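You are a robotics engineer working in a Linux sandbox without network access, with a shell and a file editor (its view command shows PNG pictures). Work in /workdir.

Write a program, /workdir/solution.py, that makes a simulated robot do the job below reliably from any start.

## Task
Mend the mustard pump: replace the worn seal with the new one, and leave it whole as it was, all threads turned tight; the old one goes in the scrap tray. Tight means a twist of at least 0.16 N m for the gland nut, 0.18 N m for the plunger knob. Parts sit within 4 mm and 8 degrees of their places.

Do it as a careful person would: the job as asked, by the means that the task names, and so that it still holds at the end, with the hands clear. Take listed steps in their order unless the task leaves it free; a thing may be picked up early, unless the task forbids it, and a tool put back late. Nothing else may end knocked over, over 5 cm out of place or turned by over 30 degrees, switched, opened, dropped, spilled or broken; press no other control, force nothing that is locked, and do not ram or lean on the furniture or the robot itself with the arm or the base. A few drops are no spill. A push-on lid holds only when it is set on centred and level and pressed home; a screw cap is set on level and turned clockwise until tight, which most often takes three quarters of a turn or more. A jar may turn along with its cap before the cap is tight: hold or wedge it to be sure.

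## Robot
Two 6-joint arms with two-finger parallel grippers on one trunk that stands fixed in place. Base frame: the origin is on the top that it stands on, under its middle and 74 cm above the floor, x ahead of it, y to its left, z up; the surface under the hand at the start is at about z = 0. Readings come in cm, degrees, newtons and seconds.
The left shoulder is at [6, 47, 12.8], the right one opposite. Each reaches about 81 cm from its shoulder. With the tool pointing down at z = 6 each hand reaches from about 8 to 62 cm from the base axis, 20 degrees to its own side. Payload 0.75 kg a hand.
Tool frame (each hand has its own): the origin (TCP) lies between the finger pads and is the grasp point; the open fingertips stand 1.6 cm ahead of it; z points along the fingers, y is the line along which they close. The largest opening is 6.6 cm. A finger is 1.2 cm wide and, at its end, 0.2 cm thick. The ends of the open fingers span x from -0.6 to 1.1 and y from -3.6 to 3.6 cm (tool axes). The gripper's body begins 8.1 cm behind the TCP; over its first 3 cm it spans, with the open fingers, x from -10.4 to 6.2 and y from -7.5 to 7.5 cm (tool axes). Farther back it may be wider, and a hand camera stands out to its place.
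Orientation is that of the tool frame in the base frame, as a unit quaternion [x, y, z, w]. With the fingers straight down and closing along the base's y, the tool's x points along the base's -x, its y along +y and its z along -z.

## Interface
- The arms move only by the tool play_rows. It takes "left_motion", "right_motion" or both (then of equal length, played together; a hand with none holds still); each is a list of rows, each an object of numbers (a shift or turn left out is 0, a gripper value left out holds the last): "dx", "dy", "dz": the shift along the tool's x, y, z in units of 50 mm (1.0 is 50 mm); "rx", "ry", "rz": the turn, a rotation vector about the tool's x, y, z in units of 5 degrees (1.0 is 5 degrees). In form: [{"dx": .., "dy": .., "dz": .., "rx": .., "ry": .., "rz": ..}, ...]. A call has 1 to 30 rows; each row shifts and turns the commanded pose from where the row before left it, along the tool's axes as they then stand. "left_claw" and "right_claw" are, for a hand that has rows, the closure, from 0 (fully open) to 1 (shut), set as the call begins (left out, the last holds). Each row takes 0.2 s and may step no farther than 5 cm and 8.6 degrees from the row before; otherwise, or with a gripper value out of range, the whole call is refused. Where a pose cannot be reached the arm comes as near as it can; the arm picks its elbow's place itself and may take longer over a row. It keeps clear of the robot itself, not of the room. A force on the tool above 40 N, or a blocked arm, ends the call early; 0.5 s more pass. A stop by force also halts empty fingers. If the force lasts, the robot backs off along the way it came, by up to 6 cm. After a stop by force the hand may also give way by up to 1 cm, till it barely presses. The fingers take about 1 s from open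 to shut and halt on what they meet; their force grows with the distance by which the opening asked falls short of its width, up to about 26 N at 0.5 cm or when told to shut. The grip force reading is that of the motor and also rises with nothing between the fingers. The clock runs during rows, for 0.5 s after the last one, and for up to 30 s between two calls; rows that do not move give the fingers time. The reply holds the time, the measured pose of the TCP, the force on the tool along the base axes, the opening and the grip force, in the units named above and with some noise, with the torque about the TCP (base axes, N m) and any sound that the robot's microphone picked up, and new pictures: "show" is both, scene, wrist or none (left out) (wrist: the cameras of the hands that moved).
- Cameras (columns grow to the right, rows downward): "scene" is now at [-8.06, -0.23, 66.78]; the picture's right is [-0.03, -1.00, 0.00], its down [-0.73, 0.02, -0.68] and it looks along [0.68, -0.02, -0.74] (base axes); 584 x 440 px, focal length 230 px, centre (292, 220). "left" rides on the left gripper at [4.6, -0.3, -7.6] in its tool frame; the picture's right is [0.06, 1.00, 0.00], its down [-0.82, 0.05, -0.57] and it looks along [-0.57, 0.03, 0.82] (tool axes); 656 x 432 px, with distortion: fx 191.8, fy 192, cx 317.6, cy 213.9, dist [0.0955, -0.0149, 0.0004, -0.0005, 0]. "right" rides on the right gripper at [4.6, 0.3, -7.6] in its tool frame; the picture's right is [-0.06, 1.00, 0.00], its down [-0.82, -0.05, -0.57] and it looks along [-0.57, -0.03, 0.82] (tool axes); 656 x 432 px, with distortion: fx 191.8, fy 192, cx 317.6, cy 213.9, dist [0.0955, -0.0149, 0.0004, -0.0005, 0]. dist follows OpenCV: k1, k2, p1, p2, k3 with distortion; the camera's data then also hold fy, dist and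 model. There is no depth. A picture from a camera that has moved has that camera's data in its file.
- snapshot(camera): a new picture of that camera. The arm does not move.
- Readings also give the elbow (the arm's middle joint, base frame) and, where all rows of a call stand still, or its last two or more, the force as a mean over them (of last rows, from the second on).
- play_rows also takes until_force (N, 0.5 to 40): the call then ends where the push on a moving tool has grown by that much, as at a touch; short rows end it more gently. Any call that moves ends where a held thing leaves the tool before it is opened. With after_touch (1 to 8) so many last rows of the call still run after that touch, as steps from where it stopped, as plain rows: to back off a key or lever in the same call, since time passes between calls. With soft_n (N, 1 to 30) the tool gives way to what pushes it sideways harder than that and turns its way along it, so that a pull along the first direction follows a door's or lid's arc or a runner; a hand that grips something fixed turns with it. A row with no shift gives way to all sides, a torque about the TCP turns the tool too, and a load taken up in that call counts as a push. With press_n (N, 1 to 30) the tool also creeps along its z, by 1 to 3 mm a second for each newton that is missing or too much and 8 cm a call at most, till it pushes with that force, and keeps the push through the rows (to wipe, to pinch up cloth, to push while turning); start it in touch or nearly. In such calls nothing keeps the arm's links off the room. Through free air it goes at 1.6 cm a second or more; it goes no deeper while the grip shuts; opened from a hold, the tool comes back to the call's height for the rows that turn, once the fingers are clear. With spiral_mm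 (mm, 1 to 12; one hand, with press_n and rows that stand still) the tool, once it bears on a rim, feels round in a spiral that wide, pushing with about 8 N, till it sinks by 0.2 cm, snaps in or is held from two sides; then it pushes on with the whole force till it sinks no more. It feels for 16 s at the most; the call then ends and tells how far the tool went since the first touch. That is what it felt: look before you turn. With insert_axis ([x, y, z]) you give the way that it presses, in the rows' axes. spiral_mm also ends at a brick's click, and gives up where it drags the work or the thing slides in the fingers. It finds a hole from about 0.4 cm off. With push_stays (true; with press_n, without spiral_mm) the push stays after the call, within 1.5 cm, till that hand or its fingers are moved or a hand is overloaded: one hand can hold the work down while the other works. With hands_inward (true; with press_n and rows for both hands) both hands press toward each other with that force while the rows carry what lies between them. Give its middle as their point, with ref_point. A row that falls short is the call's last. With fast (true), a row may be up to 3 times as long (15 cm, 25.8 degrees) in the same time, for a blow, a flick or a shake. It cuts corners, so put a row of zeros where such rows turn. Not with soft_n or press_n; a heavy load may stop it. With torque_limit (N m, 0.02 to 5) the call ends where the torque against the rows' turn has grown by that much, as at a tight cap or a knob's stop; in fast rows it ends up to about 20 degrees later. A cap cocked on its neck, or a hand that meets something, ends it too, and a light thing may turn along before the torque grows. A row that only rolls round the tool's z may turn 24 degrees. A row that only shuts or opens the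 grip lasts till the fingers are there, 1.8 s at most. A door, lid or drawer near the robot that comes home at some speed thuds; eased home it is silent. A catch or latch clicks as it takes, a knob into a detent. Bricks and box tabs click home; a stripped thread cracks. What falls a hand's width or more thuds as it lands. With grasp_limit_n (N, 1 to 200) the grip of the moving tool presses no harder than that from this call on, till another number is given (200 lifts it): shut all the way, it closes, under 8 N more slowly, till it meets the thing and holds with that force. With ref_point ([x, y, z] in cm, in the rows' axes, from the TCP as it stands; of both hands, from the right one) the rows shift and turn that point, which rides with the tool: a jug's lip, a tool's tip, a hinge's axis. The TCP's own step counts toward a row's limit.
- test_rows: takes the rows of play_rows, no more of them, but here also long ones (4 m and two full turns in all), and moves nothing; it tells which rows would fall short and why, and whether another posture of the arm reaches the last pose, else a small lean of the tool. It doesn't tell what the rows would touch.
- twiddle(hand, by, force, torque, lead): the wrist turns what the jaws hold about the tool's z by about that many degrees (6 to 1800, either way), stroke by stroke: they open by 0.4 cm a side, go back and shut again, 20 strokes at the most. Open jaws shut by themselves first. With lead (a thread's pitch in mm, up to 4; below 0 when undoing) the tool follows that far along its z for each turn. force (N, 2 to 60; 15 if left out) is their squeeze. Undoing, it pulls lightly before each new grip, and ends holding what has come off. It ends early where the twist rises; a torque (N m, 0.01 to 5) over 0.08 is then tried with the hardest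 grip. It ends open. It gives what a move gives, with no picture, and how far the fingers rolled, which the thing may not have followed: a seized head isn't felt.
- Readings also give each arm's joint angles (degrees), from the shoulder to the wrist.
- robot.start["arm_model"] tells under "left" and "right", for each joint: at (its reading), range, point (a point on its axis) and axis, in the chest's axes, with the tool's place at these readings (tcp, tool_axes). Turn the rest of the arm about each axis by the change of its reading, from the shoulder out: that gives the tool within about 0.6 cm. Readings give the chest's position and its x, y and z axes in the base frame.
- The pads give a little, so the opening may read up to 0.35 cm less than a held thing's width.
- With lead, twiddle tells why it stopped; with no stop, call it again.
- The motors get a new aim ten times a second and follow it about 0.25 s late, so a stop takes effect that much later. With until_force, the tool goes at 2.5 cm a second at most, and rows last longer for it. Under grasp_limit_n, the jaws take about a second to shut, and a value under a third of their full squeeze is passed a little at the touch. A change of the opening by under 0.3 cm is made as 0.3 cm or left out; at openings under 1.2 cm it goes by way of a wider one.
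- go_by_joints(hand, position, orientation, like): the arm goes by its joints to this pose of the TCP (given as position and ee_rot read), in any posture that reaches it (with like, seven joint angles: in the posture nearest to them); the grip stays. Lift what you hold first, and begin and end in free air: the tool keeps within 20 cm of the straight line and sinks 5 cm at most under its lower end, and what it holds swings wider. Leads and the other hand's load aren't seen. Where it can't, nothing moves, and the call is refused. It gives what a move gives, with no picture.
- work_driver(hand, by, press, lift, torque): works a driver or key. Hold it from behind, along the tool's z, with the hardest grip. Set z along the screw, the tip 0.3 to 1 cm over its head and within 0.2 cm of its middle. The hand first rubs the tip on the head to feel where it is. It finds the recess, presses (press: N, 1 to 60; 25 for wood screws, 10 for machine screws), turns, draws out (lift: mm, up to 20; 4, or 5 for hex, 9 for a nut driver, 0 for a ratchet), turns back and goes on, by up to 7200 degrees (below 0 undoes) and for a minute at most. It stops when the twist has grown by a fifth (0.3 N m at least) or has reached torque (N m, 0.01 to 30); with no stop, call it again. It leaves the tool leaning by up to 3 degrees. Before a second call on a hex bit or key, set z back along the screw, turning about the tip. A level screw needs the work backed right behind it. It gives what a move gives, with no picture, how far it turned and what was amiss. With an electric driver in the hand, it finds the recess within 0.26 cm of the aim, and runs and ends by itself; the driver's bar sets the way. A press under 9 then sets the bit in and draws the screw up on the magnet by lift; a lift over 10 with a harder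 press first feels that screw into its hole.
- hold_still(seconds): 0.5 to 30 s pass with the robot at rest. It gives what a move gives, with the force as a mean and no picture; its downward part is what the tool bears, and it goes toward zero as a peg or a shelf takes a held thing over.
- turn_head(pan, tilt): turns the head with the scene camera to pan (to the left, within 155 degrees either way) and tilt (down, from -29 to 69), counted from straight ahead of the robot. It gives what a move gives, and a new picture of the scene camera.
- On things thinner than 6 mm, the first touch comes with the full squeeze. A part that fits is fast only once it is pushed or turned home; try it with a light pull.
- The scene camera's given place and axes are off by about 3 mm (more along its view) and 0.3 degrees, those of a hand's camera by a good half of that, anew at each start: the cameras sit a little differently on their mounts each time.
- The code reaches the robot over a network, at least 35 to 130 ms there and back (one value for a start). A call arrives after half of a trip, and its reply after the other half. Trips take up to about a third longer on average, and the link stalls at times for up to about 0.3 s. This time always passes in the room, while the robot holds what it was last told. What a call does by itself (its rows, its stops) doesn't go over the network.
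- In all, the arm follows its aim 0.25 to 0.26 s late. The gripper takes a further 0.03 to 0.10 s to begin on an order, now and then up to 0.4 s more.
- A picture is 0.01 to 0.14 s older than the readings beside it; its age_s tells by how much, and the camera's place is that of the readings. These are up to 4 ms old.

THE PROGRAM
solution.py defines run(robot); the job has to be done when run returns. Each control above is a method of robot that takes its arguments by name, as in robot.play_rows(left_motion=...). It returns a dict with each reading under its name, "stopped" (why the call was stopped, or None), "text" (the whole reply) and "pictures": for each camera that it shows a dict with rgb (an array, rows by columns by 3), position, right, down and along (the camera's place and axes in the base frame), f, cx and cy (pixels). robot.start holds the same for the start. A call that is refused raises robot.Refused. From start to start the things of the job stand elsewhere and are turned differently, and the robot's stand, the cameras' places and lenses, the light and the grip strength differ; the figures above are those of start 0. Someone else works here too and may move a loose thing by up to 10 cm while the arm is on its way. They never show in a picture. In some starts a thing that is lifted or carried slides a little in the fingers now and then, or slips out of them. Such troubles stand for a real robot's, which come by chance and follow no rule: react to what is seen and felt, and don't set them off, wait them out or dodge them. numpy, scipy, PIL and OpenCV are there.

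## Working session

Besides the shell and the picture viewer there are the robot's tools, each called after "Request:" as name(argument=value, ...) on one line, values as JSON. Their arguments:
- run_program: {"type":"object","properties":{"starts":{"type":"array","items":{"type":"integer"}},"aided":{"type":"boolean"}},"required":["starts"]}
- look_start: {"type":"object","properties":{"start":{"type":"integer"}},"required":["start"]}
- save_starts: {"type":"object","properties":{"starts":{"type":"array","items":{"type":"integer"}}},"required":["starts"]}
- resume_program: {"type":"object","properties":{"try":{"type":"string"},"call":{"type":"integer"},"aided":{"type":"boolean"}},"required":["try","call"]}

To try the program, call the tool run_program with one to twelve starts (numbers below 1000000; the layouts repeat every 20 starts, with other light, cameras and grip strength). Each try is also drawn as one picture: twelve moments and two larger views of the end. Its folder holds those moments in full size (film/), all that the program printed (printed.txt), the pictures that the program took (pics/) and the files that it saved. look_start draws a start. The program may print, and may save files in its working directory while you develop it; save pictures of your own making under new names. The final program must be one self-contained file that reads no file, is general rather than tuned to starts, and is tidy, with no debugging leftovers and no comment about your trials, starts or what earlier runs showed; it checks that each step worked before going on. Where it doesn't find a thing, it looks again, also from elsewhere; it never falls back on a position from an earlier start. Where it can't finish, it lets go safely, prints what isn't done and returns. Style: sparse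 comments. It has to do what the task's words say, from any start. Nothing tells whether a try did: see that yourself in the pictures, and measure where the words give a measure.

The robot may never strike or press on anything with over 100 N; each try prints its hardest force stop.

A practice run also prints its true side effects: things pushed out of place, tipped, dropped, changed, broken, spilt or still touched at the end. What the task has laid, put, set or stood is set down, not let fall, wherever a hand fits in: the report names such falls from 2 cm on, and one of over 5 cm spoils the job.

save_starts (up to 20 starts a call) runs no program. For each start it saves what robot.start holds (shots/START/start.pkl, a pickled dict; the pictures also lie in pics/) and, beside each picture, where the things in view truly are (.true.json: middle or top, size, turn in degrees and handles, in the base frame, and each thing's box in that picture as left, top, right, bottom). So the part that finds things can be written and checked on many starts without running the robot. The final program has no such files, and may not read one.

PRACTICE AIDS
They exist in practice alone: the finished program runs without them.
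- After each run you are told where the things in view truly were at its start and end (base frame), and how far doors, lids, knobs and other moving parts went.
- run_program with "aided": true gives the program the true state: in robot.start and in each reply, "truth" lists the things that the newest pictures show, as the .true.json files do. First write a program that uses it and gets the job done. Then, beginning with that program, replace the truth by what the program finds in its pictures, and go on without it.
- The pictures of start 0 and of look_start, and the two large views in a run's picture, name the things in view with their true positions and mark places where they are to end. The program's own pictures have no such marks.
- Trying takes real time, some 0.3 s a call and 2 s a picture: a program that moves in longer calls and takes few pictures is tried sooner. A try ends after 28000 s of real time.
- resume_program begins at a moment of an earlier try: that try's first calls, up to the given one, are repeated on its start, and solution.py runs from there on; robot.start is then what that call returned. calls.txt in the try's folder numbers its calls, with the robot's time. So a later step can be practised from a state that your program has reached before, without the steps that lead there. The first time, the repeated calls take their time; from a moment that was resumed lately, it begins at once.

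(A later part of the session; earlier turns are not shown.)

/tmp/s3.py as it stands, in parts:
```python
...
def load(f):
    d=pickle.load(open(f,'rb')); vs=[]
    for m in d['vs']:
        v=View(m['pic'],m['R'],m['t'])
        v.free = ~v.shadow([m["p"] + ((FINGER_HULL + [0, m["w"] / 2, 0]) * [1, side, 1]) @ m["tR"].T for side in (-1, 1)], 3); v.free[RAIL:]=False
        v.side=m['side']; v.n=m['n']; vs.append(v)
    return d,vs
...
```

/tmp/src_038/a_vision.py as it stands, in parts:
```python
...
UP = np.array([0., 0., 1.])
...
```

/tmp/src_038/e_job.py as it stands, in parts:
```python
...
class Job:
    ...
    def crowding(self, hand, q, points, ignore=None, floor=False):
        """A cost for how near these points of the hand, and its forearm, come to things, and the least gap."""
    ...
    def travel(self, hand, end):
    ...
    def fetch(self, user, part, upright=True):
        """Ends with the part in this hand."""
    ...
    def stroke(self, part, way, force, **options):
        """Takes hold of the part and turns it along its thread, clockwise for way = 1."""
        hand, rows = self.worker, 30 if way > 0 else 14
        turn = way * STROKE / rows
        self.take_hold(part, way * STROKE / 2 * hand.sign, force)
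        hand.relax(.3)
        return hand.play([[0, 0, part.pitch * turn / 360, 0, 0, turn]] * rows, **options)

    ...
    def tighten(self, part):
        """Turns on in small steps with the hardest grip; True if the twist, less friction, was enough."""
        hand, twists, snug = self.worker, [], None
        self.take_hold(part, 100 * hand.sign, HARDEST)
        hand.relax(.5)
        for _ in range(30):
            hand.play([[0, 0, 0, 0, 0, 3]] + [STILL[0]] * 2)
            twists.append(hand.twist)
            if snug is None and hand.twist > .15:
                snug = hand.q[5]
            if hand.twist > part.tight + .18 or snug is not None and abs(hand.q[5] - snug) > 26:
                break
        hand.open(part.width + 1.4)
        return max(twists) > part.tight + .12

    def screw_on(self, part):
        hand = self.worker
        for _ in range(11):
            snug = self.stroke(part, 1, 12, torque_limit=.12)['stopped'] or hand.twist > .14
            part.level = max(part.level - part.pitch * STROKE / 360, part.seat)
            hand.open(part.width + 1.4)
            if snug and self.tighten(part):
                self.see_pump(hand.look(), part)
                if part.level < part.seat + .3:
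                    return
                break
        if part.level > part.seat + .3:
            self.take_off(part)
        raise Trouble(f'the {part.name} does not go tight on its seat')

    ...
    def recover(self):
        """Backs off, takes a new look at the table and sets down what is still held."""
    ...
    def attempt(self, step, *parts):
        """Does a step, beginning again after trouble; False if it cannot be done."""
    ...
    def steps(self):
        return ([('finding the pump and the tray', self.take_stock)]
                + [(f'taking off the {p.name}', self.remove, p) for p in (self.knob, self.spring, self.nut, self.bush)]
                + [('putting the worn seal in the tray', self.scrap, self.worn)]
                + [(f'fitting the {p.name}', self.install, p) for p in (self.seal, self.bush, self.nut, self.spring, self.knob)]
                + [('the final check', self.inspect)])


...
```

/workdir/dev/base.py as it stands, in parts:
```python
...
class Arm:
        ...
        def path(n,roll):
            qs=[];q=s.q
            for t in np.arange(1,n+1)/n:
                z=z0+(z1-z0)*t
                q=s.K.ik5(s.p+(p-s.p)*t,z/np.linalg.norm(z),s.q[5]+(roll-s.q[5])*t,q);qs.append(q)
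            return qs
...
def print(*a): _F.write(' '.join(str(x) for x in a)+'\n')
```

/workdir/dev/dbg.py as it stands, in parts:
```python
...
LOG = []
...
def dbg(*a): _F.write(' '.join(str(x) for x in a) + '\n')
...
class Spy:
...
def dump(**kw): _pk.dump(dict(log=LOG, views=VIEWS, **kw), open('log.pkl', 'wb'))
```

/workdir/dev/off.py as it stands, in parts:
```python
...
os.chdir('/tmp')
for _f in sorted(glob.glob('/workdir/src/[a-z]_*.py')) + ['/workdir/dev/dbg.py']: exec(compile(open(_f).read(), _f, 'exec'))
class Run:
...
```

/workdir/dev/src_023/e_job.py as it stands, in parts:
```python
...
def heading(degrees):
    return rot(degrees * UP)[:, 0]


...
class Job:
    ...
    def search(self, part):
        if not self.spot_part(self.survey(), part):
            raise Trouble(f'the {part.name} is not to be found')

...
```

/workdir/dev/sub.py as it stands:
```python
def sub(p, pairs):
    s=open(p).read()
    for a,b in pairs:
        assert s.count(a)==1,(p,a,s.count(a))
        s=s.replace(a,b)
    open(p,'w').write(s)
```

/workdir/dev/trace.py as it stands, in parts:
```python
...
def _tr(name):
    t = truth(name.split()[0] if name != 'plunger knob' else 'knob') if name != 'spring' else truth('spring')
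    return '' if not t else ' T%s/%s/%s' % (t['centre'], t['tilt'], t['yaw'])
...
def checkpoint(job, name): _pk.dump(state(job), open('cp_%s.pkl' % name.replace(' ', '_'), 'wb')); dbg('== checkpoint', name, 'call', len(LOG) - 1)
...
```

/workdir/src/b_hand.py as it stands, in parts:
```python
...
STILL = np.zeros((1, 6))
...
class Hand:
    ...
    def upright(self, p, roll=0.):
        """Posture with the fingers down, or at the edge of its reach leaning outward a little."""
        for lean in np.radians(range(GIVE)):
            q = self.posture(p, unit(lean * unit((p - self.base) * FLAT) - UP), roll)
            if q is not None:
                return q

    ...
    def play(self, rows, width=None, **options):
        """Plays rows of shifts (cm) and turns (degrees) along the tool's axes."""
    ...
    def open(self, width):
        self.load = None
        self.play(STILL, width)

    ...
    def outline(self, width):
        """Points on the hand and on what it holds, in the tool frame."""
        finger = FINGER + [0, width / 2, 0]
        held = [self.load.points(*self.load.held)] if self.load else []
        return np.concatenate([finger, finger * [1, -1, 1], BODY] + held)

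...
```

View /workdir/runs/039_start84/film.png

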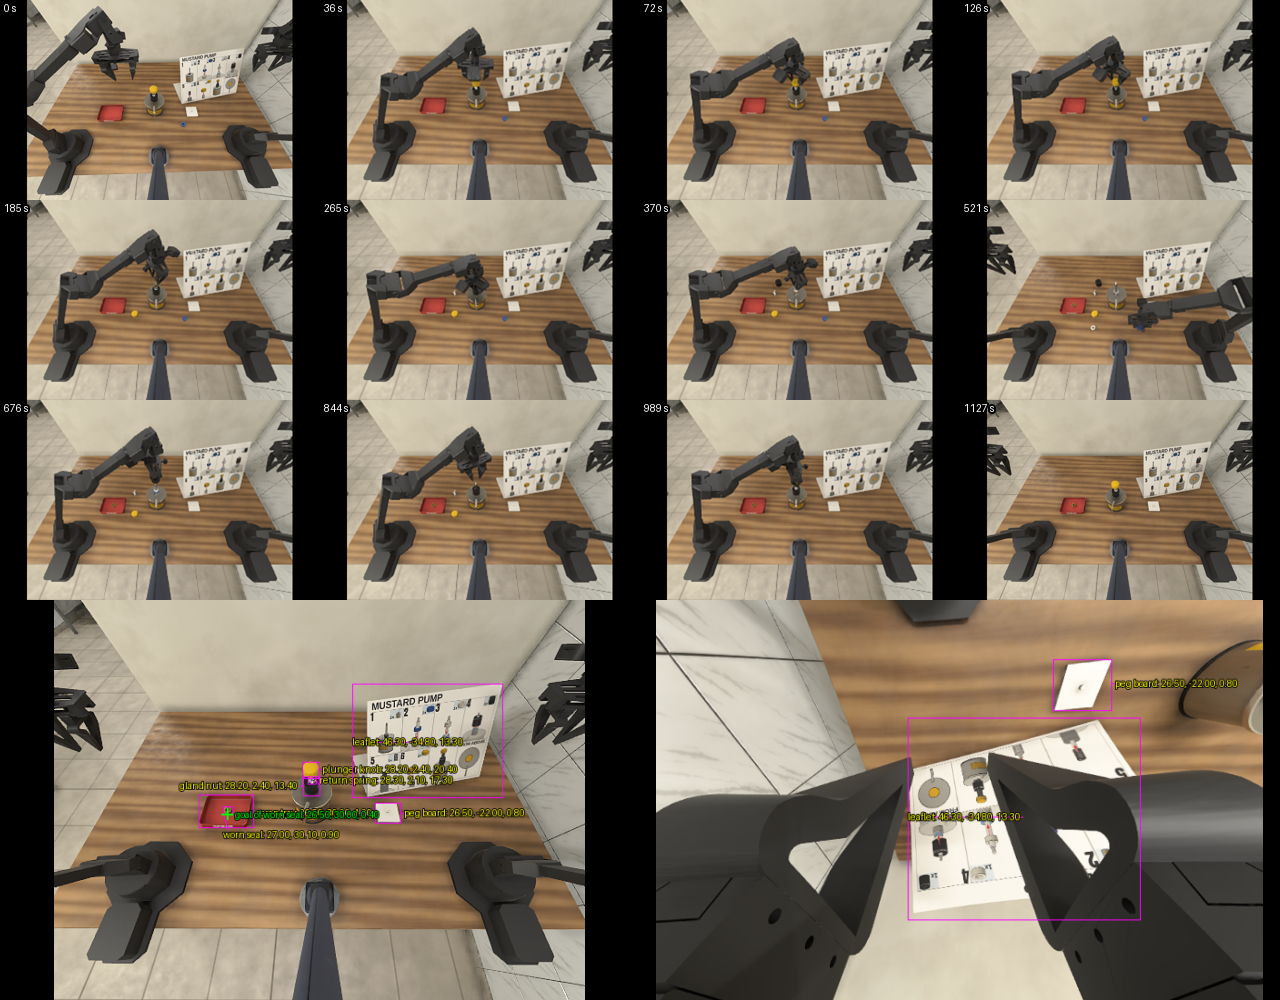

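```bash
cd /workdir; cat > /tmp/t2.py <<'E'
import sys,re,pickle,glob,numpy as np
for a in sys.argv[1:]:
    d='/workdir/runs/'+a
    L=pickle.load(open(d+'/log.pkl','rb'))['log']; txt=open(d+'/dbg.txt').read()
    side=re.search(r'worker (\w+)',txt).group(1); print(a)
    for k,m in enumerate(re.finditer(r'(\d+) t\d+ tighten\(\) -> (\w+)',txt)):
        n=int(m.group(1)); i0=n-1
        while 'pictures' not in L[i0] or not L[i0]['pictures']: i0-=1
        i1=n
        while not L[i1].get('pictures'): i1+=1
        def T(i,name):
            t=[t for t in L[i].get('truth',[]) if name in t['name'] and 'centre' in t]; return (t[0]['yaw'],t[0]['centre'][:2]) if t else None
        name='nut' if k==0 else 'knob'
        print('  ',name,m.group(2),'before',T(i0,name),T(i0,'mustard'),'after',T(i1,name),T(i1,'mustard'))
        rows=[i for i in range(i0+1,n) if L[i][side+'_grip_width']<4.6]
        print('      roll ',' '.join('%5.0f'%(L[i][side+'_joint angles'][6]-L[rows[0]][side+'_joint angles'][6]) for i in rows))
        print('      twist',' '.join('%5.2f'%L[i][side+'_torque'][2] for i in rows))
        print('      Fz   ',' '.join('%5.1f'%L[i][side+'_force'][2] for i in rows))
        print('      Fxy  ',' '.join('%5.1f'%np.hypot(*L[i][side+'_force'][:2]) for i in rows))
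        print('      yaw  ',' '.join('%5.0f'%(T(i,name) or [np.nan])[0] for i in rows))
        print('      pump ',' '.join('%5.0f'%(T(i,'mustard') or [np.nan])[0] for i in rows))
E
python3 /tmp/t2.py 039_start84 039_start104 039_start101 039_start114 039_start62 039_start119
```

```text
039_start84
   nut True before (-31.0, [29.5, 2.1]) (-90.0, [27.3, 2.0]) after (-38.0, [29.5, 2.1]) (-90.0, [27.3, 2.0])
      roll      0     0    -1    -4    -7
      twist -0.01  0.02  0.32  0.33  0.35
      Fz      4.0  -2.2   0.3   6.7   1.9
      Fxy     1.2  12.1   7.3   8.4   3.8
      yaw     -31   -31   -32   -35   -38
      pump    -90   -90   -90   -90   -90
   knob False before (-72.0, [28.4, 2.3]) (-100.0, [26.2, 2.7]) after (-99.0, [28.4, 2.4]) (-100.0, [26.2, 2.8])
      roll      0    -0    -2    -5    -8   -11   -14   -16   -20   -22   -26   -28
      twist -0.06 -0.03  0.17  0.18  0.14  0.13  0.24  0.23  0.21  0.27  0.28  0.26
      Fz     -0.2  13.1  11.8  12.2  -0.8  -0.6   7.9  11.8   0.3  13.6  -0.4   0.1
      Fxy    12.3  18.5  16.2  19.7   2.0   8.7  14.1  16.0   0.7  19.3   3.8   6.3
      yaw     -72   -72   -73   -76   -79   -82   -84   -87   -90   -92   -96   -98
      pump   -100  -100  -100  -100  -100  -100  -100  -100  -100  -100  -100  -100
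   knob True before (-101.0, [28.4, 2.4]) (-100.0, [26.2, 2.8]) after (-118.0, [28.2, 2.4]) (-101.0, [26.0, 2.8])
      roll      0    -0    -2    -4    -7   -10   -13   -16   -19   -21
      twist -0.05  0.02  0.21  0.29  0.34  0.33  0.34  0.32  0.31  0.40
      Fz      7.9  13.4  11.7  13.1   9.2  11.9  12.5  12.0   9.7   1.9
      Fxy    26.4  21.7  20.2  19.8  13.0  18.6  20.2  19.8  15.4   4.3
      yaw    -101  -101  -101  -102  -105  -107  -109  -112  -116  -118
      pump   -100  -100  -100  -100  -100  -100  -100  -101  -101  -101
039_start104
   nut True before (-66.0, [29.5, 2.0]) (-90.0, [27.2, 2.0]) after (-75.0, [29.5, 2.0]) (-90.0, [27.2, 2.0])
      roll      0     0    -1    -4    -7   -10
      twist -0.02  0.04  0.24  0.31  0.33  0.34
      Fz      6.2  11.2   3.5   5.5  -1.0  -0.5
      Fxy     2.5  13.5   2.9   6.4   9.5   8.7
      yaw     -66   -66   -67   -70   -72   -75
      pump    -90   -90   -90   -90   -90   -90
   knob True before (-71.0, [28.9, 2.0]) (-97.0, [26.6, 2.2]) after (-102.0, [28.9, 2.0]) (-97.0, [26.6, 2.2])
      roll      0    -0    -2    -4    -7   -10   -13   -16   -20   -22   -25   -28   -31   -34
      twist -0.04  0.02  0.15  0.15  0.16  0.20  0.22  0.19  0.25  0.30  0.30  0.33  0.28  0.29
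      Fz      8.4  13.3   0.3   7.9   1.1   0.9   1.4   0.0   5.3   7.8   7.6  14.4  -0.6  -1.0
      Fxy    28.5  20.5   2.0  11.5   3.6   3.8   1.9  12.1   3.4  11.5   3.6  17.9   9.5   8.6
      yaw     -71   -71   -72   -75   -78   -81   -84   -86   -89   -91   -94   -97   -99  -102
      pump    -97   -97   -97   -97   -97   -97   -97   -97   -97   -97   -97   -97   -97   -97
039_start101
   nut True before (-39.0, [29.5, -3.0]) (-90.0, [27.3, -3.0]) after (-55.0, [29.5, -3.0]) (-90.0, [27.3, -3.0])
      roll      0    -0     1     3     6     9    12    15    18    20
      twist -0.01 -0.17  0.10  0.22  0.20  0.23  0.27  0.33  0.32  0.38
      Fz      7.7  11.4  12.4  10.0   3.9   0.1  -0.1   5.4   0.4   8.5
      Fxy    11.6  12.7   9.0  12.5   3.2  10.4   9.1   5.9   4.6   9.7
      yaw     -39   -38   -38   -40   -42   -45   -47   -50   -52   -55
      pump    -90   -90   -90   -90   -90   -90   -90   -90   -90   -90
   knob True before (-74.0, [29.6, -3.3]) (-93.0, [27.4, -3.2]) after (-93.0, [29.6, -3.3]) (-93.0, [27.4, -3.2])
      roll      0     0     1     4     7    10    13    15    19    22    24    28
      twist  0.05 -0.12  0.26  0.22  0.27  0.25  0.29  0.29  0.20  0.18  0.24  0.31
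      Fz     -1.1   4.0   4.8   0.1   1.4   1.9   0.5   2.1  -0.9  12.8   0.5  11.2
      Fxy     5.5   7.2   4.6   3.8   3.6   1.9   4.4   1.7  14.6  15.1  14.4  14.5
      yaw     -74   -73   -74   -77   -80   -83   -86   -88   -88   -88   -90   -93
      pump    -93   -93   -93   -93   -93   -93   -93   -93   -93   -93   -93   -93
039_start114
   nut True before (-81.0, [29.5, 7.0]) (-90.0, [27.3, 7.0]) after (-82.0, [29.5, 7.0]) (-90.0, [27.3, 7.0])
      roll      0     0    -1
      twist  0.00  0.04  0.38
      Fz     10.8   9.7   5.1
      Fxy     8.7  12.0   4.6
      yaw     -81   -81   -82
      pump    -90   -90   -90
   knob True before (-64.0, [29.4, 7.0]) (-92.0, [27.2, 7.0]) after (-92.0, [29.4, 6.9]) (-92.0, [27.2, 7.0])
      roll      0     0    -2    -5    -8   -11   -14   -17   -20   -22   -25   -28
      twist -0.02  0.06  0.21  0.24  0.22  0.21  0.26  0.32  0.28  0.29  0.33  0.32
      Fz      5.2  13.3  11.9   1.6   1.4   1.9   2.2  10.6   2.2   2.5   1.6   2.2
      Fxy    19.9  13.3  11.8   2.3   2.6   2.1   2.8  11.5   2.1   0.4   2.3   2.4
      yaw     -64   -64   -66   -69   -72   -74   -78   -80   -83   -86   -89   -92
      pump    -92   -92   -92   -92   -92   -92   -92   -92   -92   -92   -92   -92
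039_start62
   nut True before (-64.0, [29.9, 2.0]) (-95.0, [27.6, 2.2]) after (-69.0, [29.9, 2.0]) (-95.0, [27.6, 2.2])
      roll      0     0     0    -2    -5
      twist  0.00 -0.20  0.16  0.33  0.35
      Fz     -0.5  10.1   9.4  12.0   7.7
      Fxy    12.9  14.4  12.2  12.8   4.3
      yaw     -64   -64   -64   -66   -69
      pump    -95   -95   -95   -95   -95
   knob True before (-70.0, [29.6, 2.1]) (-98.0, [27.3, 2.4]) after (-97.0, [29.5, 2.1]) (-99.0, [27.2, 2.5])
      roll      0    -0    -2    -5    -8   -10   -13   -16   -19   -22   -25   -28   -31
      twist -0.02  0.01  0.15  0.18  0.22  0.20  0.22  0.26  0.26  0.29  0.33  0.34  0.36
      Fz      5.2  12.5  12.6   2.8   0.1   8.3   9.3   3.5   3.6   5.0  -0.2  -0.9   9.3
      Fxy    23.6  15.8  15.3   5.2   3.2  13.6  16.1   8.1   8.2   9.0   3.1   0.2  15.7
      yaw     -70   -70   -70   -72   -75   -77   -80   -83   -85   -88   -91   -94   -97
      pump    -98   -98   -98   -98   -98   -98   -98   -98   -98   -98   -99   -99   -99
039_start119
   nut True before (-53.0, [24.5, 2.0]) (-90.0, [22.3, 2.0]) after (-58.0, [24.5, 2.0]) (-90.0, [22.3, 2.0])
      roll      0     0    -2    -5    -8   -10   -13
      twist -0.03  0.00  0.13  0.21  0.25  0.29  0.34
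      Fz      6.1   7.4   9.9   4.9   3.4   5.1   3.1
      Fxy     1.6   7.7  12.0   6.7   0.9   7.5   5.1
      yaw     -53   -53   -53   -53   -55   -56   -58
      pump    -90   -90   -90   -90   -90   -90   -90
   knob True before (-58.0, [24.3, 2.0]) (-92.0, [22.1, 2.1]) after (-80.0, [24.3, 2.0]) (-92.0, [22.1, 2.1])
      roll      0     0    -2    -5    -8   -10   -13   -16   -19   -22
      twist -0.03  0.01  0.22  0.21  0.23  0.23  0.29  0.28  0.29  0.37
      Fz     -2.5  11.1  10.8  10.8  12.8  12.8   0.4   2.9  -0.5  -1.0
      Fxy     0.0  15.3  14.4  14.0  16.7  16.5   2.8   1.5   5.4   5.3
      yaw     -58   -58   -60   -63   -66   -68   -71   -74   -77   -80
      pump    -92   -92   -92   -92   -92   -92   -92   -92   -92   -92
```

```bash
cd /workdir; cat > /tmp/t3.py <<'E'
import sys,re,pickle,glob,numpy as np
for d in sorted(glob.glob('/workdir/runs/%s*'%sys.argv[1])):
    L=pickle.load(open(d+'/log.pkl','rb'))['log']; txt=open(d+'/dbg.txt').read()
    cps=[(int(m.group(2)),m.group(1)) for m in re.finditer(r'checkpoint (\d+) call (\d+)',txt)]
    last=None; out=[]
    for i,r in enumerate(L):
        for t in r.get('truth',[]):
            if t['name']=='mustard pump':
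                c=np.array(t['centre'][:2])-2.2*np.array([np.sin(np.radians(t['yaw'])),-np.cos(np.radians(t['yaw']))]); cur=(c,t['yaw'],t['tilt'])
                if last is None: last=cur
                if np.linalg.norm(cur[0]-last[0])>.25 or abs(cur[1]-last[1])>2 or cur[2]>1:
                    out.append('%d(s%s) %s %s t%s'%(i,[s for n,s in cps if n<=i][-1],(cur[0]-last[0]).round(1),cur[1]-last[1],cur[2])); last=cur
    print(d[-12:],'; '.join(out))
E
python3 /tmp/t3.py 039
```

```text
039_start101 471(s10) [ 0.1 -0.3] -3.0 t0
039_start102 467(s10) [-0.3 -0.1] -2.0 t0
039_start104 453(s10) [-0.7 -0.1] -7.0 t0
039_start106 
039_start107 302(s8) [-0.1  0.2] 1.0 t1; 320(s8) [ 0.1 -0.2] -1.0 t0
039_start114 
039_start115 
039_start117 
039_start119 
/039_start62 347(s8) [0.3 0. ] -4.0 t0; 499(s10) [-0.3  0. ] -4.0 t0
/039_start84 518(s10) [-1.2  0.4] -11.0 t1
/039_start87 
```

```bash
cd /workdir; cat > /tmp/t4.py <<'E'
import sys,re,pickle,glob,numpy as np
np.set_printoptions(precision=1,suppress=True,linewidth=200)
d='/workdir/runs/'+sys.argv[1]; a,b=int(sys.argv[2]),int(sys.argv[3])
L=pickle.load(open(d+'/log.pkl','rb'))['log']; txt=open(d+'/dbg.txt').read(); side=re.search(r'worker (\w+)',txt).group(1)
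for l in txt.split('\n'):
    m=re.match(r'\s*(?:! )?(\d+) ',l)
    if m and a<=int(m.group(1))<=b: print(l[:210])
for i in range(a,b+1):
    r=L[i]; T={t['name'].split()[-1]:t for t in r.get('truth',[]) if 'centre' in t}
    print(i,r['time_s'],np.array(r[side+'_position']),'roll %.0f'%r[side+'_joint angles'][6],'w',r[side+'_grip_width'],'F',np.array(r[side+'_force']),'T',r[side+'_torque'][2],[(k,T[k]['centre'],T[k]['yaw'],T[k]['tilt']) for k in ('pump',sys.argv[4]) if k in T], r['stopped'])
E
python3 /tmp/t4.py 039_start84 508 520 knob;  python3 /tmp/t4.py 039_start104 445 455 knob
```

```text
   508 t1024 close_on([29.63  2.15 20.45], [0. 0. 1.], 12) ->  [held [0.18 0.   1.04] -0] T[29.5, 2.1, 20.6]/0/144.0 p [29.61  2.33 21.5 ] r 160 w 4.01 Fz 9.1 Tz 0.0
  510 t1031 stroke(1, 12) -> reply [held [0.18 0.   1.04] -0] T[29.4, 2.1, 20.5]/0/-176.0 p [29.49  2.25 21.35] r -160 w 4.01 Fz -2.9 Tz 0.02
  511 t1032 open(5.43) ->  p [29.51  2.48 21.37] r -161 w 5.42 Fz -4.4 Tz 0.01
   513 t1037 see_pump(view513) -> Fit([29.58  2.14  0.01] tilt [ 0.01 -0.02] lv [10.4  11.48 19.39] share [0.93 0.95 0.81]) [lv 19.40] T[29.4, 2.1, 20.5]/0/-176.0
   516 t1041 close_on([29.59  2.13 20.35], [0. 0. 1.], 12) ->  [held [0.13 0.   0.98] 0] T[29.4, 2.1, 20.5]/0/-176.0 p [29.58  2.26 21.32] r 160 w 4.12 Fz 8.7 Tz -0.04
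   ! 518 play_rows stopped in row 30 (left hand): the torque grew by the amount asked; the commanded pose is now the measured one stopped in row 30 (left hand): the torque grew by the amount asked; the commande
  518 t1050 stroke(1, 12) -> reply [held [0.13 0.   0.98] 0] T[28.2, 2.4, 20.4]/1/-79.0 p [29.6   1.94 21.35] r -144 w 3.57 Fz -2.1 Tz 0.01
  519 t1051 open(5.43) ->  p [29.52  1.9  21.33] r -144 w 5.46 Fz 2.9 Tz 0.0
508 1023.8 [29.6  2.3 21.3] roll 160 w 4.01 F [  7.7 -11.8   9.1] T 0.0 [('pump', [27.2, 2.1, 10.4], -90.0, 0), ('knob', [29.5, 2.1, 20.6], 144.0, 0)] None
509 1024.8 [29.6  2.3 21.3] roll 160 w 4.01 F [  6.3 -13.9   6.1] T 0.1 [('pump', [27.2, 2.1, 10.4], -90.0, 0), ('knob', [29.5, 2.1, 20.6], 143.0, 0)] None
510 1031.4 [29.5  2.2 21.1] roll -160 w 4.01 F [ 1.7 -5.9 -2.9] T 0.02 [('pump', [27.2, 2.1, 10.4], -91.0, 0), ('knob', [29.4, 2.1, 20.5], -176.0, 0)] None
511 1032.4 [29.6  2.5 21.1] roll -161 w 5.42 F [-3.   4.3 -4.4] T 0.01 [('pump', [27.2, 2.1, 10.4], -91.0, 0), ('knob', [29.4, 2.1, 20.5], -176.0, 0)] None
512 1035.8 [29.6  2.5 21.6] roll 160 w 5.42 F [-9.  15.5 -8.3] T 0.02 [('pump', [27.2, 2.1, 10.4], -91.0, 0), ('knob', [29.4, 2.1, 20.5], -176.0, 0)] None
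513 1036.6 [29.7  2.5 21.7] roll 160 w 5.42 F [-5.9 11.2 -5.6] T -0.02 [('pump', [27.2, 2.1, 10.4], -91.0, 0), ('knob', [29.4, 2.1, 20.5], -176.0, 0)] None
514 1038.3 [29.6  2.1 21.3] roll 160 w 5.42 F [ 12.6 -24.5   8.8] T -0.01 [('pump', [27.2, 2.1, 10.4], -91.0, 0), ('knob', [29.4, 2.1, 20.5], -176.0, 0)] None
515 1039.7 [29.6  2.2 21.1] roll 160 w 5.42 F [ 12.6 -23.6   8. ] T -0.01 [('pump', [27.2, 2.1, 10.4], -91.0, 0), ('knob', [29.4, 2.1, 20.5], -176.0, 0)] None
516 1041.3 [29.6  2.2 21.1] roll 160 w 4.12 F [ 12.8 -23.7   8.7] T -0.04 [('pump', [27.2, 2.1, 10.4], -91.0, 0), ('knob', [29.4, 2.1, 20.5], -176.0, 0)] None
517 1042.3 [29.6  2.2 21.1] roll 160 w 4.12 F [  9.1 -18.5  11.9] T 0.04 [('pump', [27.2, 2.1, 10.4], -91.0, 0), ('knob', [29.4, 2.1, 20.5], -176.0, 0)] None
518 1050.0 [29.6  1.9 21.1] roll -144 w 3.57 F [-3.1  8.4 -2.1] T 0.01 [('pump', [26.1, 2.8, 10.4], -101.0, 1), ('knob', [28.2, 2.4, 20.4], -79.0, 1)] stopped in row 30 (left hand): the torque grew by the amount asked; the commanded pose is now the measured one
519 1051.2 [29.6  1.9 21.1] roll -144 w 5.46 F [ 3.6 -6.   2.9] T 0.0 [('pump', [26.2, 2.7, 10.4], -101.0, 0), ('knob', [28.4, 2.3, 20.4], -79.0, 0)] None
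520 1054.0 [30.   2.4 21.1] roll 99 w 5.56 F [0.4 3.1 0.3] T -0.13 [('pump', [26.2, 2.7, 10.4], -100.0, 0), ('knob', [28.4, 2.2, 20.4], -72.0, 0)] None
   445 t891 close_on([29.35  1.92 20.47], [0. 0. 1.], 12) ->  [held [-0.03  0.    1.05] 0] T[29.5, 2.0, 20.6]/0/153.0 p [29.38  1.9  21.52] r 160 w 4.1 Fz 5.0 Tz 0.01
  447 t899 stroke(1, 12) -> reply [held [-0.03  0.    1.05] 0] T[29.5, 2.0, 20.5]/0/-169.0 p [29.4   1.92 21.47] r -160 w 4.07 Fz 3.4 Tz 0.07
  448 t900 open(5.43) ->  p [29.41  1.92 21.48] r -160 w 5.45 Fz 1.0 Tz 0.0
   450 t904 see_pump(view450) -> Fit([29.35  1.95 -0.02] tilt [-0.06  0.01] lv [10.4  11.49 19.41] share [0.96 0.77 0.86]) [lv 19.39] T[29.5, 2.0, 20.5]/0/-169.0
   451 t906 close_on([29.33  1.95 20.34], [0. 0. 1.], 12) ->  [held [0.1 0.  1.1] 0] T[29.5, 2.0, 20.5]/0/-169.0 p [29.32  2.06 21.44] r 160 w 4.12 Fz 4.9 Tz 0.07
   ! 453 play_rows stopped in row 27 (left hand): the torque grew by the amount asked; the commanded pose is now the measured one stopped in row 27 (left hand): the torque grew by the amount asked; the commande
  453 t914 stroke(1, 12) -> reply [held [0.1 0.  1.1] 0] T[28.9, 2.0, 20.4]/0/-71.0 p [29.07  1.89 21.36] r -115 w 4.01 Fz 1.2 Tz -0.13
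  454 t915 open(5.43) ->  p [29.04  1.98 21.38] r -115 w 5.42 Fz -7.9 Tz -0.06
445 890.6 [29.7  2.1 21.3] roll 160 w 4.1 F [  9.9 -18.7   5. ] T 0.01 [('pump', [27.2, 2.0, 10.4], -90.0, 0), ('knob', [29.5, 2.0, 20.6], 153.0, 0)] None
446 891.6 [29.7  2.1 21.3] roll 160 w 4.1 F [  9.7 -20.4  12.6] T 0.04 [('pump', [27.2, 2.0, 10.4], -90.0, 0), ('knob', [29.5, 2.0, 20.6], 153.0, 0)] None
447 898.7 [29.7  2.1 21.3] roll -160 w 4.07 F [ 2.4 -5.   3.4] T 0.07 [('pump', [27.2, 2.0, 10.4], -90.0, 0), ('knob', [29.5, 2.0, 20.5], -169.0, 0)] None
448 899.8 [29.7  2.1 21.3] roll -160 w 5.45 F [ 0.2 -2.3  1. ] T 0.0 [('pump', [27.2, 2.0, 10.4], -90.0, 0), ('knob', [29.5, 2.0, 20.5], -169.0, 0)] None
449 903.2 [29.7  2.2 21.3] roll 160 w 5.45 F [ 3.1 -5.4  4.5] T 0.01 [('pump', [27.2, 2.0, 10.4], -90.0, 0), ('knob', [29.5, 2.0, 20.5], -169.0, 0)] None
450 904.0 [29.7  2.2 21.3] roll 160 w 5.45 F [ 3.7 -5.1  3. ] T -0.07 [('pump', [27.2, 2.0, 10.4], -90.0, 0), ('knob', [29.5, 2.0, 20.5], -169.0, 0)] None
451 905.7 [29.6  2.2 21.2] roll 160 w 4.12 F [ 3.2 -7.7  4.9] T 0.07 [('pump', [27.2, 2.0, 10.4], -90.0, 0), ('knob', [29.5, 2.0, 20.5], -169.0, 0)] None
452 906.7 [29.6  2.2 21.2] roll 160 w 4.12 F [  9.4 -18.1  12.6] T 0.03 [('pump', [27.2, 2.0, 10.4], -90.0, 0), ('knob', [29.5, 2.0, 20.5], -169.0, 0)] None
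453 914.0 [29.4  2.  21.2] roll -115 w 4.01 F [-0.7  2.2  1.2] T -0.13 [('pump', [26.6, 2.2, 10.4], -97.0, 0), ('knob', [28.9, 2.0, 20.4], -71.0, 0)] stopped in row 27 (left hand): the torque grew by the amount asked; the commanded pose is now the measured one
454 915.1 [29.4  2.1 21.2] roll -114 w 5.42 F [-7.4 14.3 -7.9] T -0.06 [('pump', [26.6, 2.2, 10.4], -97.0, 0), ('knob', [28.9, 2.0, 20.4], -71.0, 0)] None
455 917.7 [29.3  2.1 21.1] roll 100 w 5.42 F [-7.8 15.  -8.4] T 0.01 [('pump', [26.6, 2.2, 10.4], -97.0, 0), ('knob', [28.9, 2.0, 20.4], -71.0, 0)] None
```

```bash
cd /workdir; cat > /tmp/e2.py <<'E'
import sys; sys.path.insert(0,'/workdir/dev')
from sub import sub
sub('/workdir/src/e_job.py',[
("self.stroke(part, 1, 12, torque_limit=.12)","self.stroke(part, 1, 17, torque_limit=.12)"),
("""        hand, twists, snug = self.worker, [], None
""","""        hand, twists, most, snug = self.worker, [0], 0, None
"""),
("""            if snug is None and hand.twist > .15:
                snug = hand.q[5]
            if hand.twist > part.tight + .18 or snug is not None and abs(hand.q[5] - snug) > 26:
                break
        hand.open(part.width + 1.4)
        return max(twists) > part.tight + .12
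""","""            most = max(most, np.mean(twists[-2:]))
            if snug is None and hand.twist > .15:
                snug = hand.q[5]
            if most > part.tight + .16 or snug is not None and abs(hand.q[5] - snug) > 26:
                break
        hand.open(part.width + 1.4)
        return most > part.tight + .11
"""),
])
E
python3 /tmp/e2.py
cat > dev/y9.py <<'E'
N = 6
def run(robot):
    global TRIES
    import traceback
    robot = Spy(robot); job = Job(robot); steps = job.steps()
    rng = np.random.default_rng(int(abs(robot.start['right_position'][1]) * 100)); lost = []
    order = [job.spring, job.bush, job.nut, job.knob, job.seal, job.spring]
    def drop(part):
        H = job.worker
        job.fetch(H, part, upright=False)
        for _ in range(20):
            r, th = rng.choice([1, 2, 3, 4.5, 6, 7.5, 10, 13]), rng.uniform(0, 360)
            q = H.upright(job.table.pump + r * heading(th) + (24.6 if r < 9 else 18) * UP, roll=rng.uniform(-150, 150))
            if q is not None and job.crowding(H, q, H.outline(H.width))[1] > 0: break
        job.travel(H, q); H.open(part.width + 1.6); part.centre = None
        H.play([STILL[0]] * 10)
        dbg('DROP', part.name, r, '%.0f' % th, 'pump', job.table.pump)
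    try:
        for i, st in enumerate(steps[:6]):
            checkpoint(job, '%d' % i); dbg('==== ', st[0])
            if not job.attempt(*st[1:]): print('NOT DONE', st[0]); return
            if i == 0: dbg('pump', job.table.pump, job.table.spout, 'seal', job.seal.centre, 'worker', job.worker.side)
        TRIES = 4
        for i in range(N):
            part = order[i % len(order)]
            if part in lost: continue
            dbg('==== trial', i, part.name)
            if not job.attempt(drop, part): lost.append(part); print('NO FETCH', i, part.name); continue
            job.recover(); dbg('LANDED', _tr(part.name)); t0 = LOG[-1]['time_s']; where = _tr(part.name); checkpoint(job, 'd%d' % i)
            ok = job.attempt(job.remove, part)
            print('trial', i, part.name, where, 'OK' if ok else 'FAILED', '%.0f s' % (LOG[-1]['time_s'] - t0), _tr(part.name))
            if not ok: lost.append(part); job.attempt(job.recover)
        TRIES = 8
        if not lost:
            for i, st in list(enumerate(steps))[6:]:
                checkpoint(job, '%d' % i); dbg('==== ', st[0])
                if not job.attempt(*st[1:]): print('NOT DONE', st[0]); return
            print('DONE')
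    except Exception: print(traceback.format_exc())
    finally: dump()
E
grep -n -A45 "slipped" runs/039_start117/dbg.txt | cut -c1-200 | head -70; dev/mk.sh dev/trace.py dev/y9.py; df -h /workdir | tail -1; du -sh runs
```

```text
311: !! put_on: the plunger knob slipped from the fingers
312:!! install: the plunger knob slipped from the fingers
313-> recover ()
314- 435 t819 open(5.43) ->  p [ 13.98 -12.87  14.97] r -158 w 5.46 Fz 1.1 Tz -0.04
315- > survey ()
316-> install (plunger knob)
317- > fetch (right, plunger knob)
318-  > pick (right, plunger knob)
319-   > find (right, plunger knob)
320-    > survey ()
321-    440 t831 spot_part(view440, [19.65 -3.03  0.  ]) -> ([ 13.1  -13.72   0.95]) [at None [0. 0. 1.]] T[12.9, -13.8, 1.1]/0/-52.0
322-      442 t841 spot_part(view442, [ 13.1  -13.72   0.95], 14) -> ([ 13.01 -14.25   0.95]) [at [ 13.1  -13.72   0.95] [0. 0. 1.]] T[12.9, -13.8, 1.1]/0/-52.0
323-     442 t841 examine(view442) -> True s1.77 [at [ 12.69 -14.15   0.99] [0. 0. 1.]] T[12.9, -13.8, 1.1]/0/-52.0
324-    442 t841 hover() -> [  80.05    9.91  121.41   -1.53   47.25 -119.07] [at [ 12.69 -14.15   0.99] [0. 0. 1.]] T[12.9, -13.8, 1.1]/0/-52.0
325-   447 touch to [ 12.4  -14.25   1.95] err [-0.17  0.01  0.07] Fz 4.9
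326-   448 t850 close_on([ 12.69 -14.15   0.99], [0. 0. 1.], 20) ->  [held [0.46 0.   0.91] -0] T[12.9, -13.8, 1.1]/0/-52.0 p [ 12.25 -14.25   1.89] r -119 w 4.01 Fz 4.6 Tz 0.0
327- > put_on (plunger knob)
328-  451 t855 see_load(view451) -> 0.97 [held [0.6  0.   0.81] 0] T[17.5, -6.1, 23.1]/1/-16.0
329-  451 t855 see_pump(view451) -> Fit([19.27 -3.34 -0.05] tilt [-0.09  0.13] lv [10.4  11.47] share [0.9 1. ]) [held [0.6  0.   0.81] 0] T[17.5, -6.1, 23.1]/1/-16.0
330-  458 touch to [18.9  -3.79 21.77] err [0.04 0.05 0.28] Fz 2.7
331- 460 t866 open(5.43) ->  p [18.95 -3.76 22.05] r -161 w 5.48 Fz -0.2 Tz -0.02
332- > screw_on (plunger knob)
333-   461 t867 see_pump(view461) -> Fit([19.29 -3.31  0.02] tilt [-0.    0.06] lv [10.4  11.47 19.96] share [0.93 0.8  0.82]) [lv 19.98] T[19.5, -3.0, 21.1]/0/-17.0
334-   463 t871 close_on([19.29 -3.28 20.93], [0. 0. 1.], 12) ->  [held [-0.    0.    0.92] 0] T[19.5, -3.0, 21.1]/0/-17.0 p [19.25 -3.26 21.85] r -162 w 4.02 Fz 3.5 Tz 0.0
335-  465 t878 stroke(1, 12) -> reply [held [-0.    0.    0.92] 0] T[19.5, -3.0, 21.0]/0/23.0 p [19.28 -3.27 21.71] r 158 w 4.02 Fz 0.1 Tz 0.03
336-  466 t879 open(5.43) ->  p [19.28 -3.33 21.72] r 158 w 5.41 Fz -0.6 Tz -0.03
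337-   468 t883 see_pump(view468) -> Fit([19.34 -3.3   0.01] tilt [-0.09 -0.04] lv [10.4  11.47 19.87] share [0.97 0.79 0.86]) [lv 19.87] T[19.5, -3.0, 21.0]/0/23.0
338-   469 t885 close_on([19.31 -3.31 20.82], [0. 0. 1.], 12) ->  [held [0.03 0.   0.84] 0] T[19.5, -3.0, 21.0]/0/23.0 p [19.28 -3.33 21.66] r -160 w 4.14 Fz 2.6 Tz -0.02
339-  471 t893 stroke(1, 12) -> reply [held [0.03 0.   0.84] 0] T[19.5, -3.0, 20.9]/0/63.0 p [19.3  -3.32 21.58] r 160 w 4.14 Fz -0.4 Tz 0.07
340-  472 t894 open(5.43) ->  p [19.3  -3.32 21.49] r 160 w 5.44 Fz 5.2 Tz -0.01
341-   474 t898 see_pump(view474) -> Fit([19.32 -3.29  0.01] tilt [-0.07 -0.03] lv [10.4  11.47 19.77] share [0.97 0.83 0.81]) [lv 19.78] T[19.5, -3.0, 20.9]/0/63.0
342-   475 t900 close_on([19.3  -3.3  20.73], [0. 0. 1.], 12) ->  [held [0.13 0.   0.72] 0] T[19.5, -3.0, 20.9]/0/63.0 p [19.2  -3.39 21.45] r -160 w 4.07 Fz 0.0 Tz 0.0
343-  477 t907 stroke(1, 12) -> reply [held [0.13 0.   0.72] 0] T[19.6, -3.1, 20.8]/0/107.0 p [19.31 -3.35 21.37] r 161 w 4.01 Fz 0.1 Tz 0.04
344-  478 t908 open(5.43) ->  p [19.26 -3.44 21.35] r 161 w 5.41 Fz 3.1 Tz 0.02
345-   480 t912 see_pump(view480) -> Fit([19.37 -3.32  0.02] tilt [-0.12  0.02] lv [10.4  11.47 19.63] share [0.97 0.77 0.87]) [lv 19.65] T[19.6, -3.1, 20.8]/0/107.0
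346-   484 t918 close_on([19.32 -3.31 20.6 ], [0. 0. 1.], 12) ->  [held [0.09 0.   1.03] 0] T[19.6, -3.1, 20.8]/0/108.0 p [19.24 -3.37 21.63] r -159 w 4.12 Fz 0.9 Tz -0.02
347-  486 t926 stroke(1, 12) -> reply [held [0.09 0.   1.03] 0] T[19.6, -3.1, 20.7]/0/147.0 p [19.32 -3.38 21.52] r 160 w 4.12 Fz 7.6 Tz 0.07
348-  487 t927 open(5.43) ->  p [19.3  -3.37 21.52] r 161 w 5.42 Fz 2.9 Tz 0.03
349-   489 t931 see_pump(view489) -> Fit([19.35 -3.32  0.04] tilt [-0.09  0.03] lv [10.4  11.47 19.54] share [0.99 0.77 0.85]) [lv 19.58] T[19.6, -3.1, 20.7]/0/147.0
350-   491 t934 close_on([19.32 -3.31 20.53], [0. 0. 1.], 12) ->  [held [0.13 0.   0.92] 0] T[19.6, -3.1, 20.7]/0/148.0 p [19.24 -3.41 21.46] r -159 w 4.12 Fz -0.3 Tz -0.03
351-  493 t944 stroke(1, 12) -> reply [held [0.13 0.   0.92] 0] T[19.6, -3.1, 20.6]/0/-171.0 p [19.33 -3.41 21.36] r 160 w 4.12 Fz 0.7 Tz 0.07
352-  494 t945 open(5.43) ->  p [19.37 -3.32 21.37] r 161 w 5.42 Fz 3.9 Tz 0.05
353-   496 t949 see_pump(view496) -> Fit([19.35 -3.34  0.03] tilt [-0.02  0.04] lv [10.4  11.47 19.44] share [0.96 0.77 0.87]) [lv 19.47] T[19.6, -3.1, 20.6]/0/-171.0
354-   498 t952 close_on([19.34 -3.33 20.42], [0. 0. 1.], 12) ->  [held [-0.07  0.    1.02] -0] T[19.6, -3.1, 20.6]/0/-171.0 p [19.35 -3.25 21.44] r -160 w 4.01 Fz 5.0 Tz 0.02
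355-  500 t961 stroke(1, 12) -> reply [held [-0.07  0.    1.02] -0] T[19.6, -3.1, 20.5]/0/-130.0 p [19.31 -3.27 21.33] r 160 w 4.01 Fz 2.7 Tz 0.05
356-  501 t962 open(5.43) ->  p [19.28 -3.29 21.32] r 161 w 5.41 Fz 4.5 Tz 0.03
357-   503 t966 see_pump(view503) -> Fit([19.34 -3.34  0.03] tilt [-0.08  0.02] lv [10.4  11.47 19.31] share [0.96 0.77 0.84]) [lv 19.34] T[19.6, -3.1, 20.5]/0/-130.0
/dev/vda        252G  9.0G   73G  12% /
7.1G	runs
```

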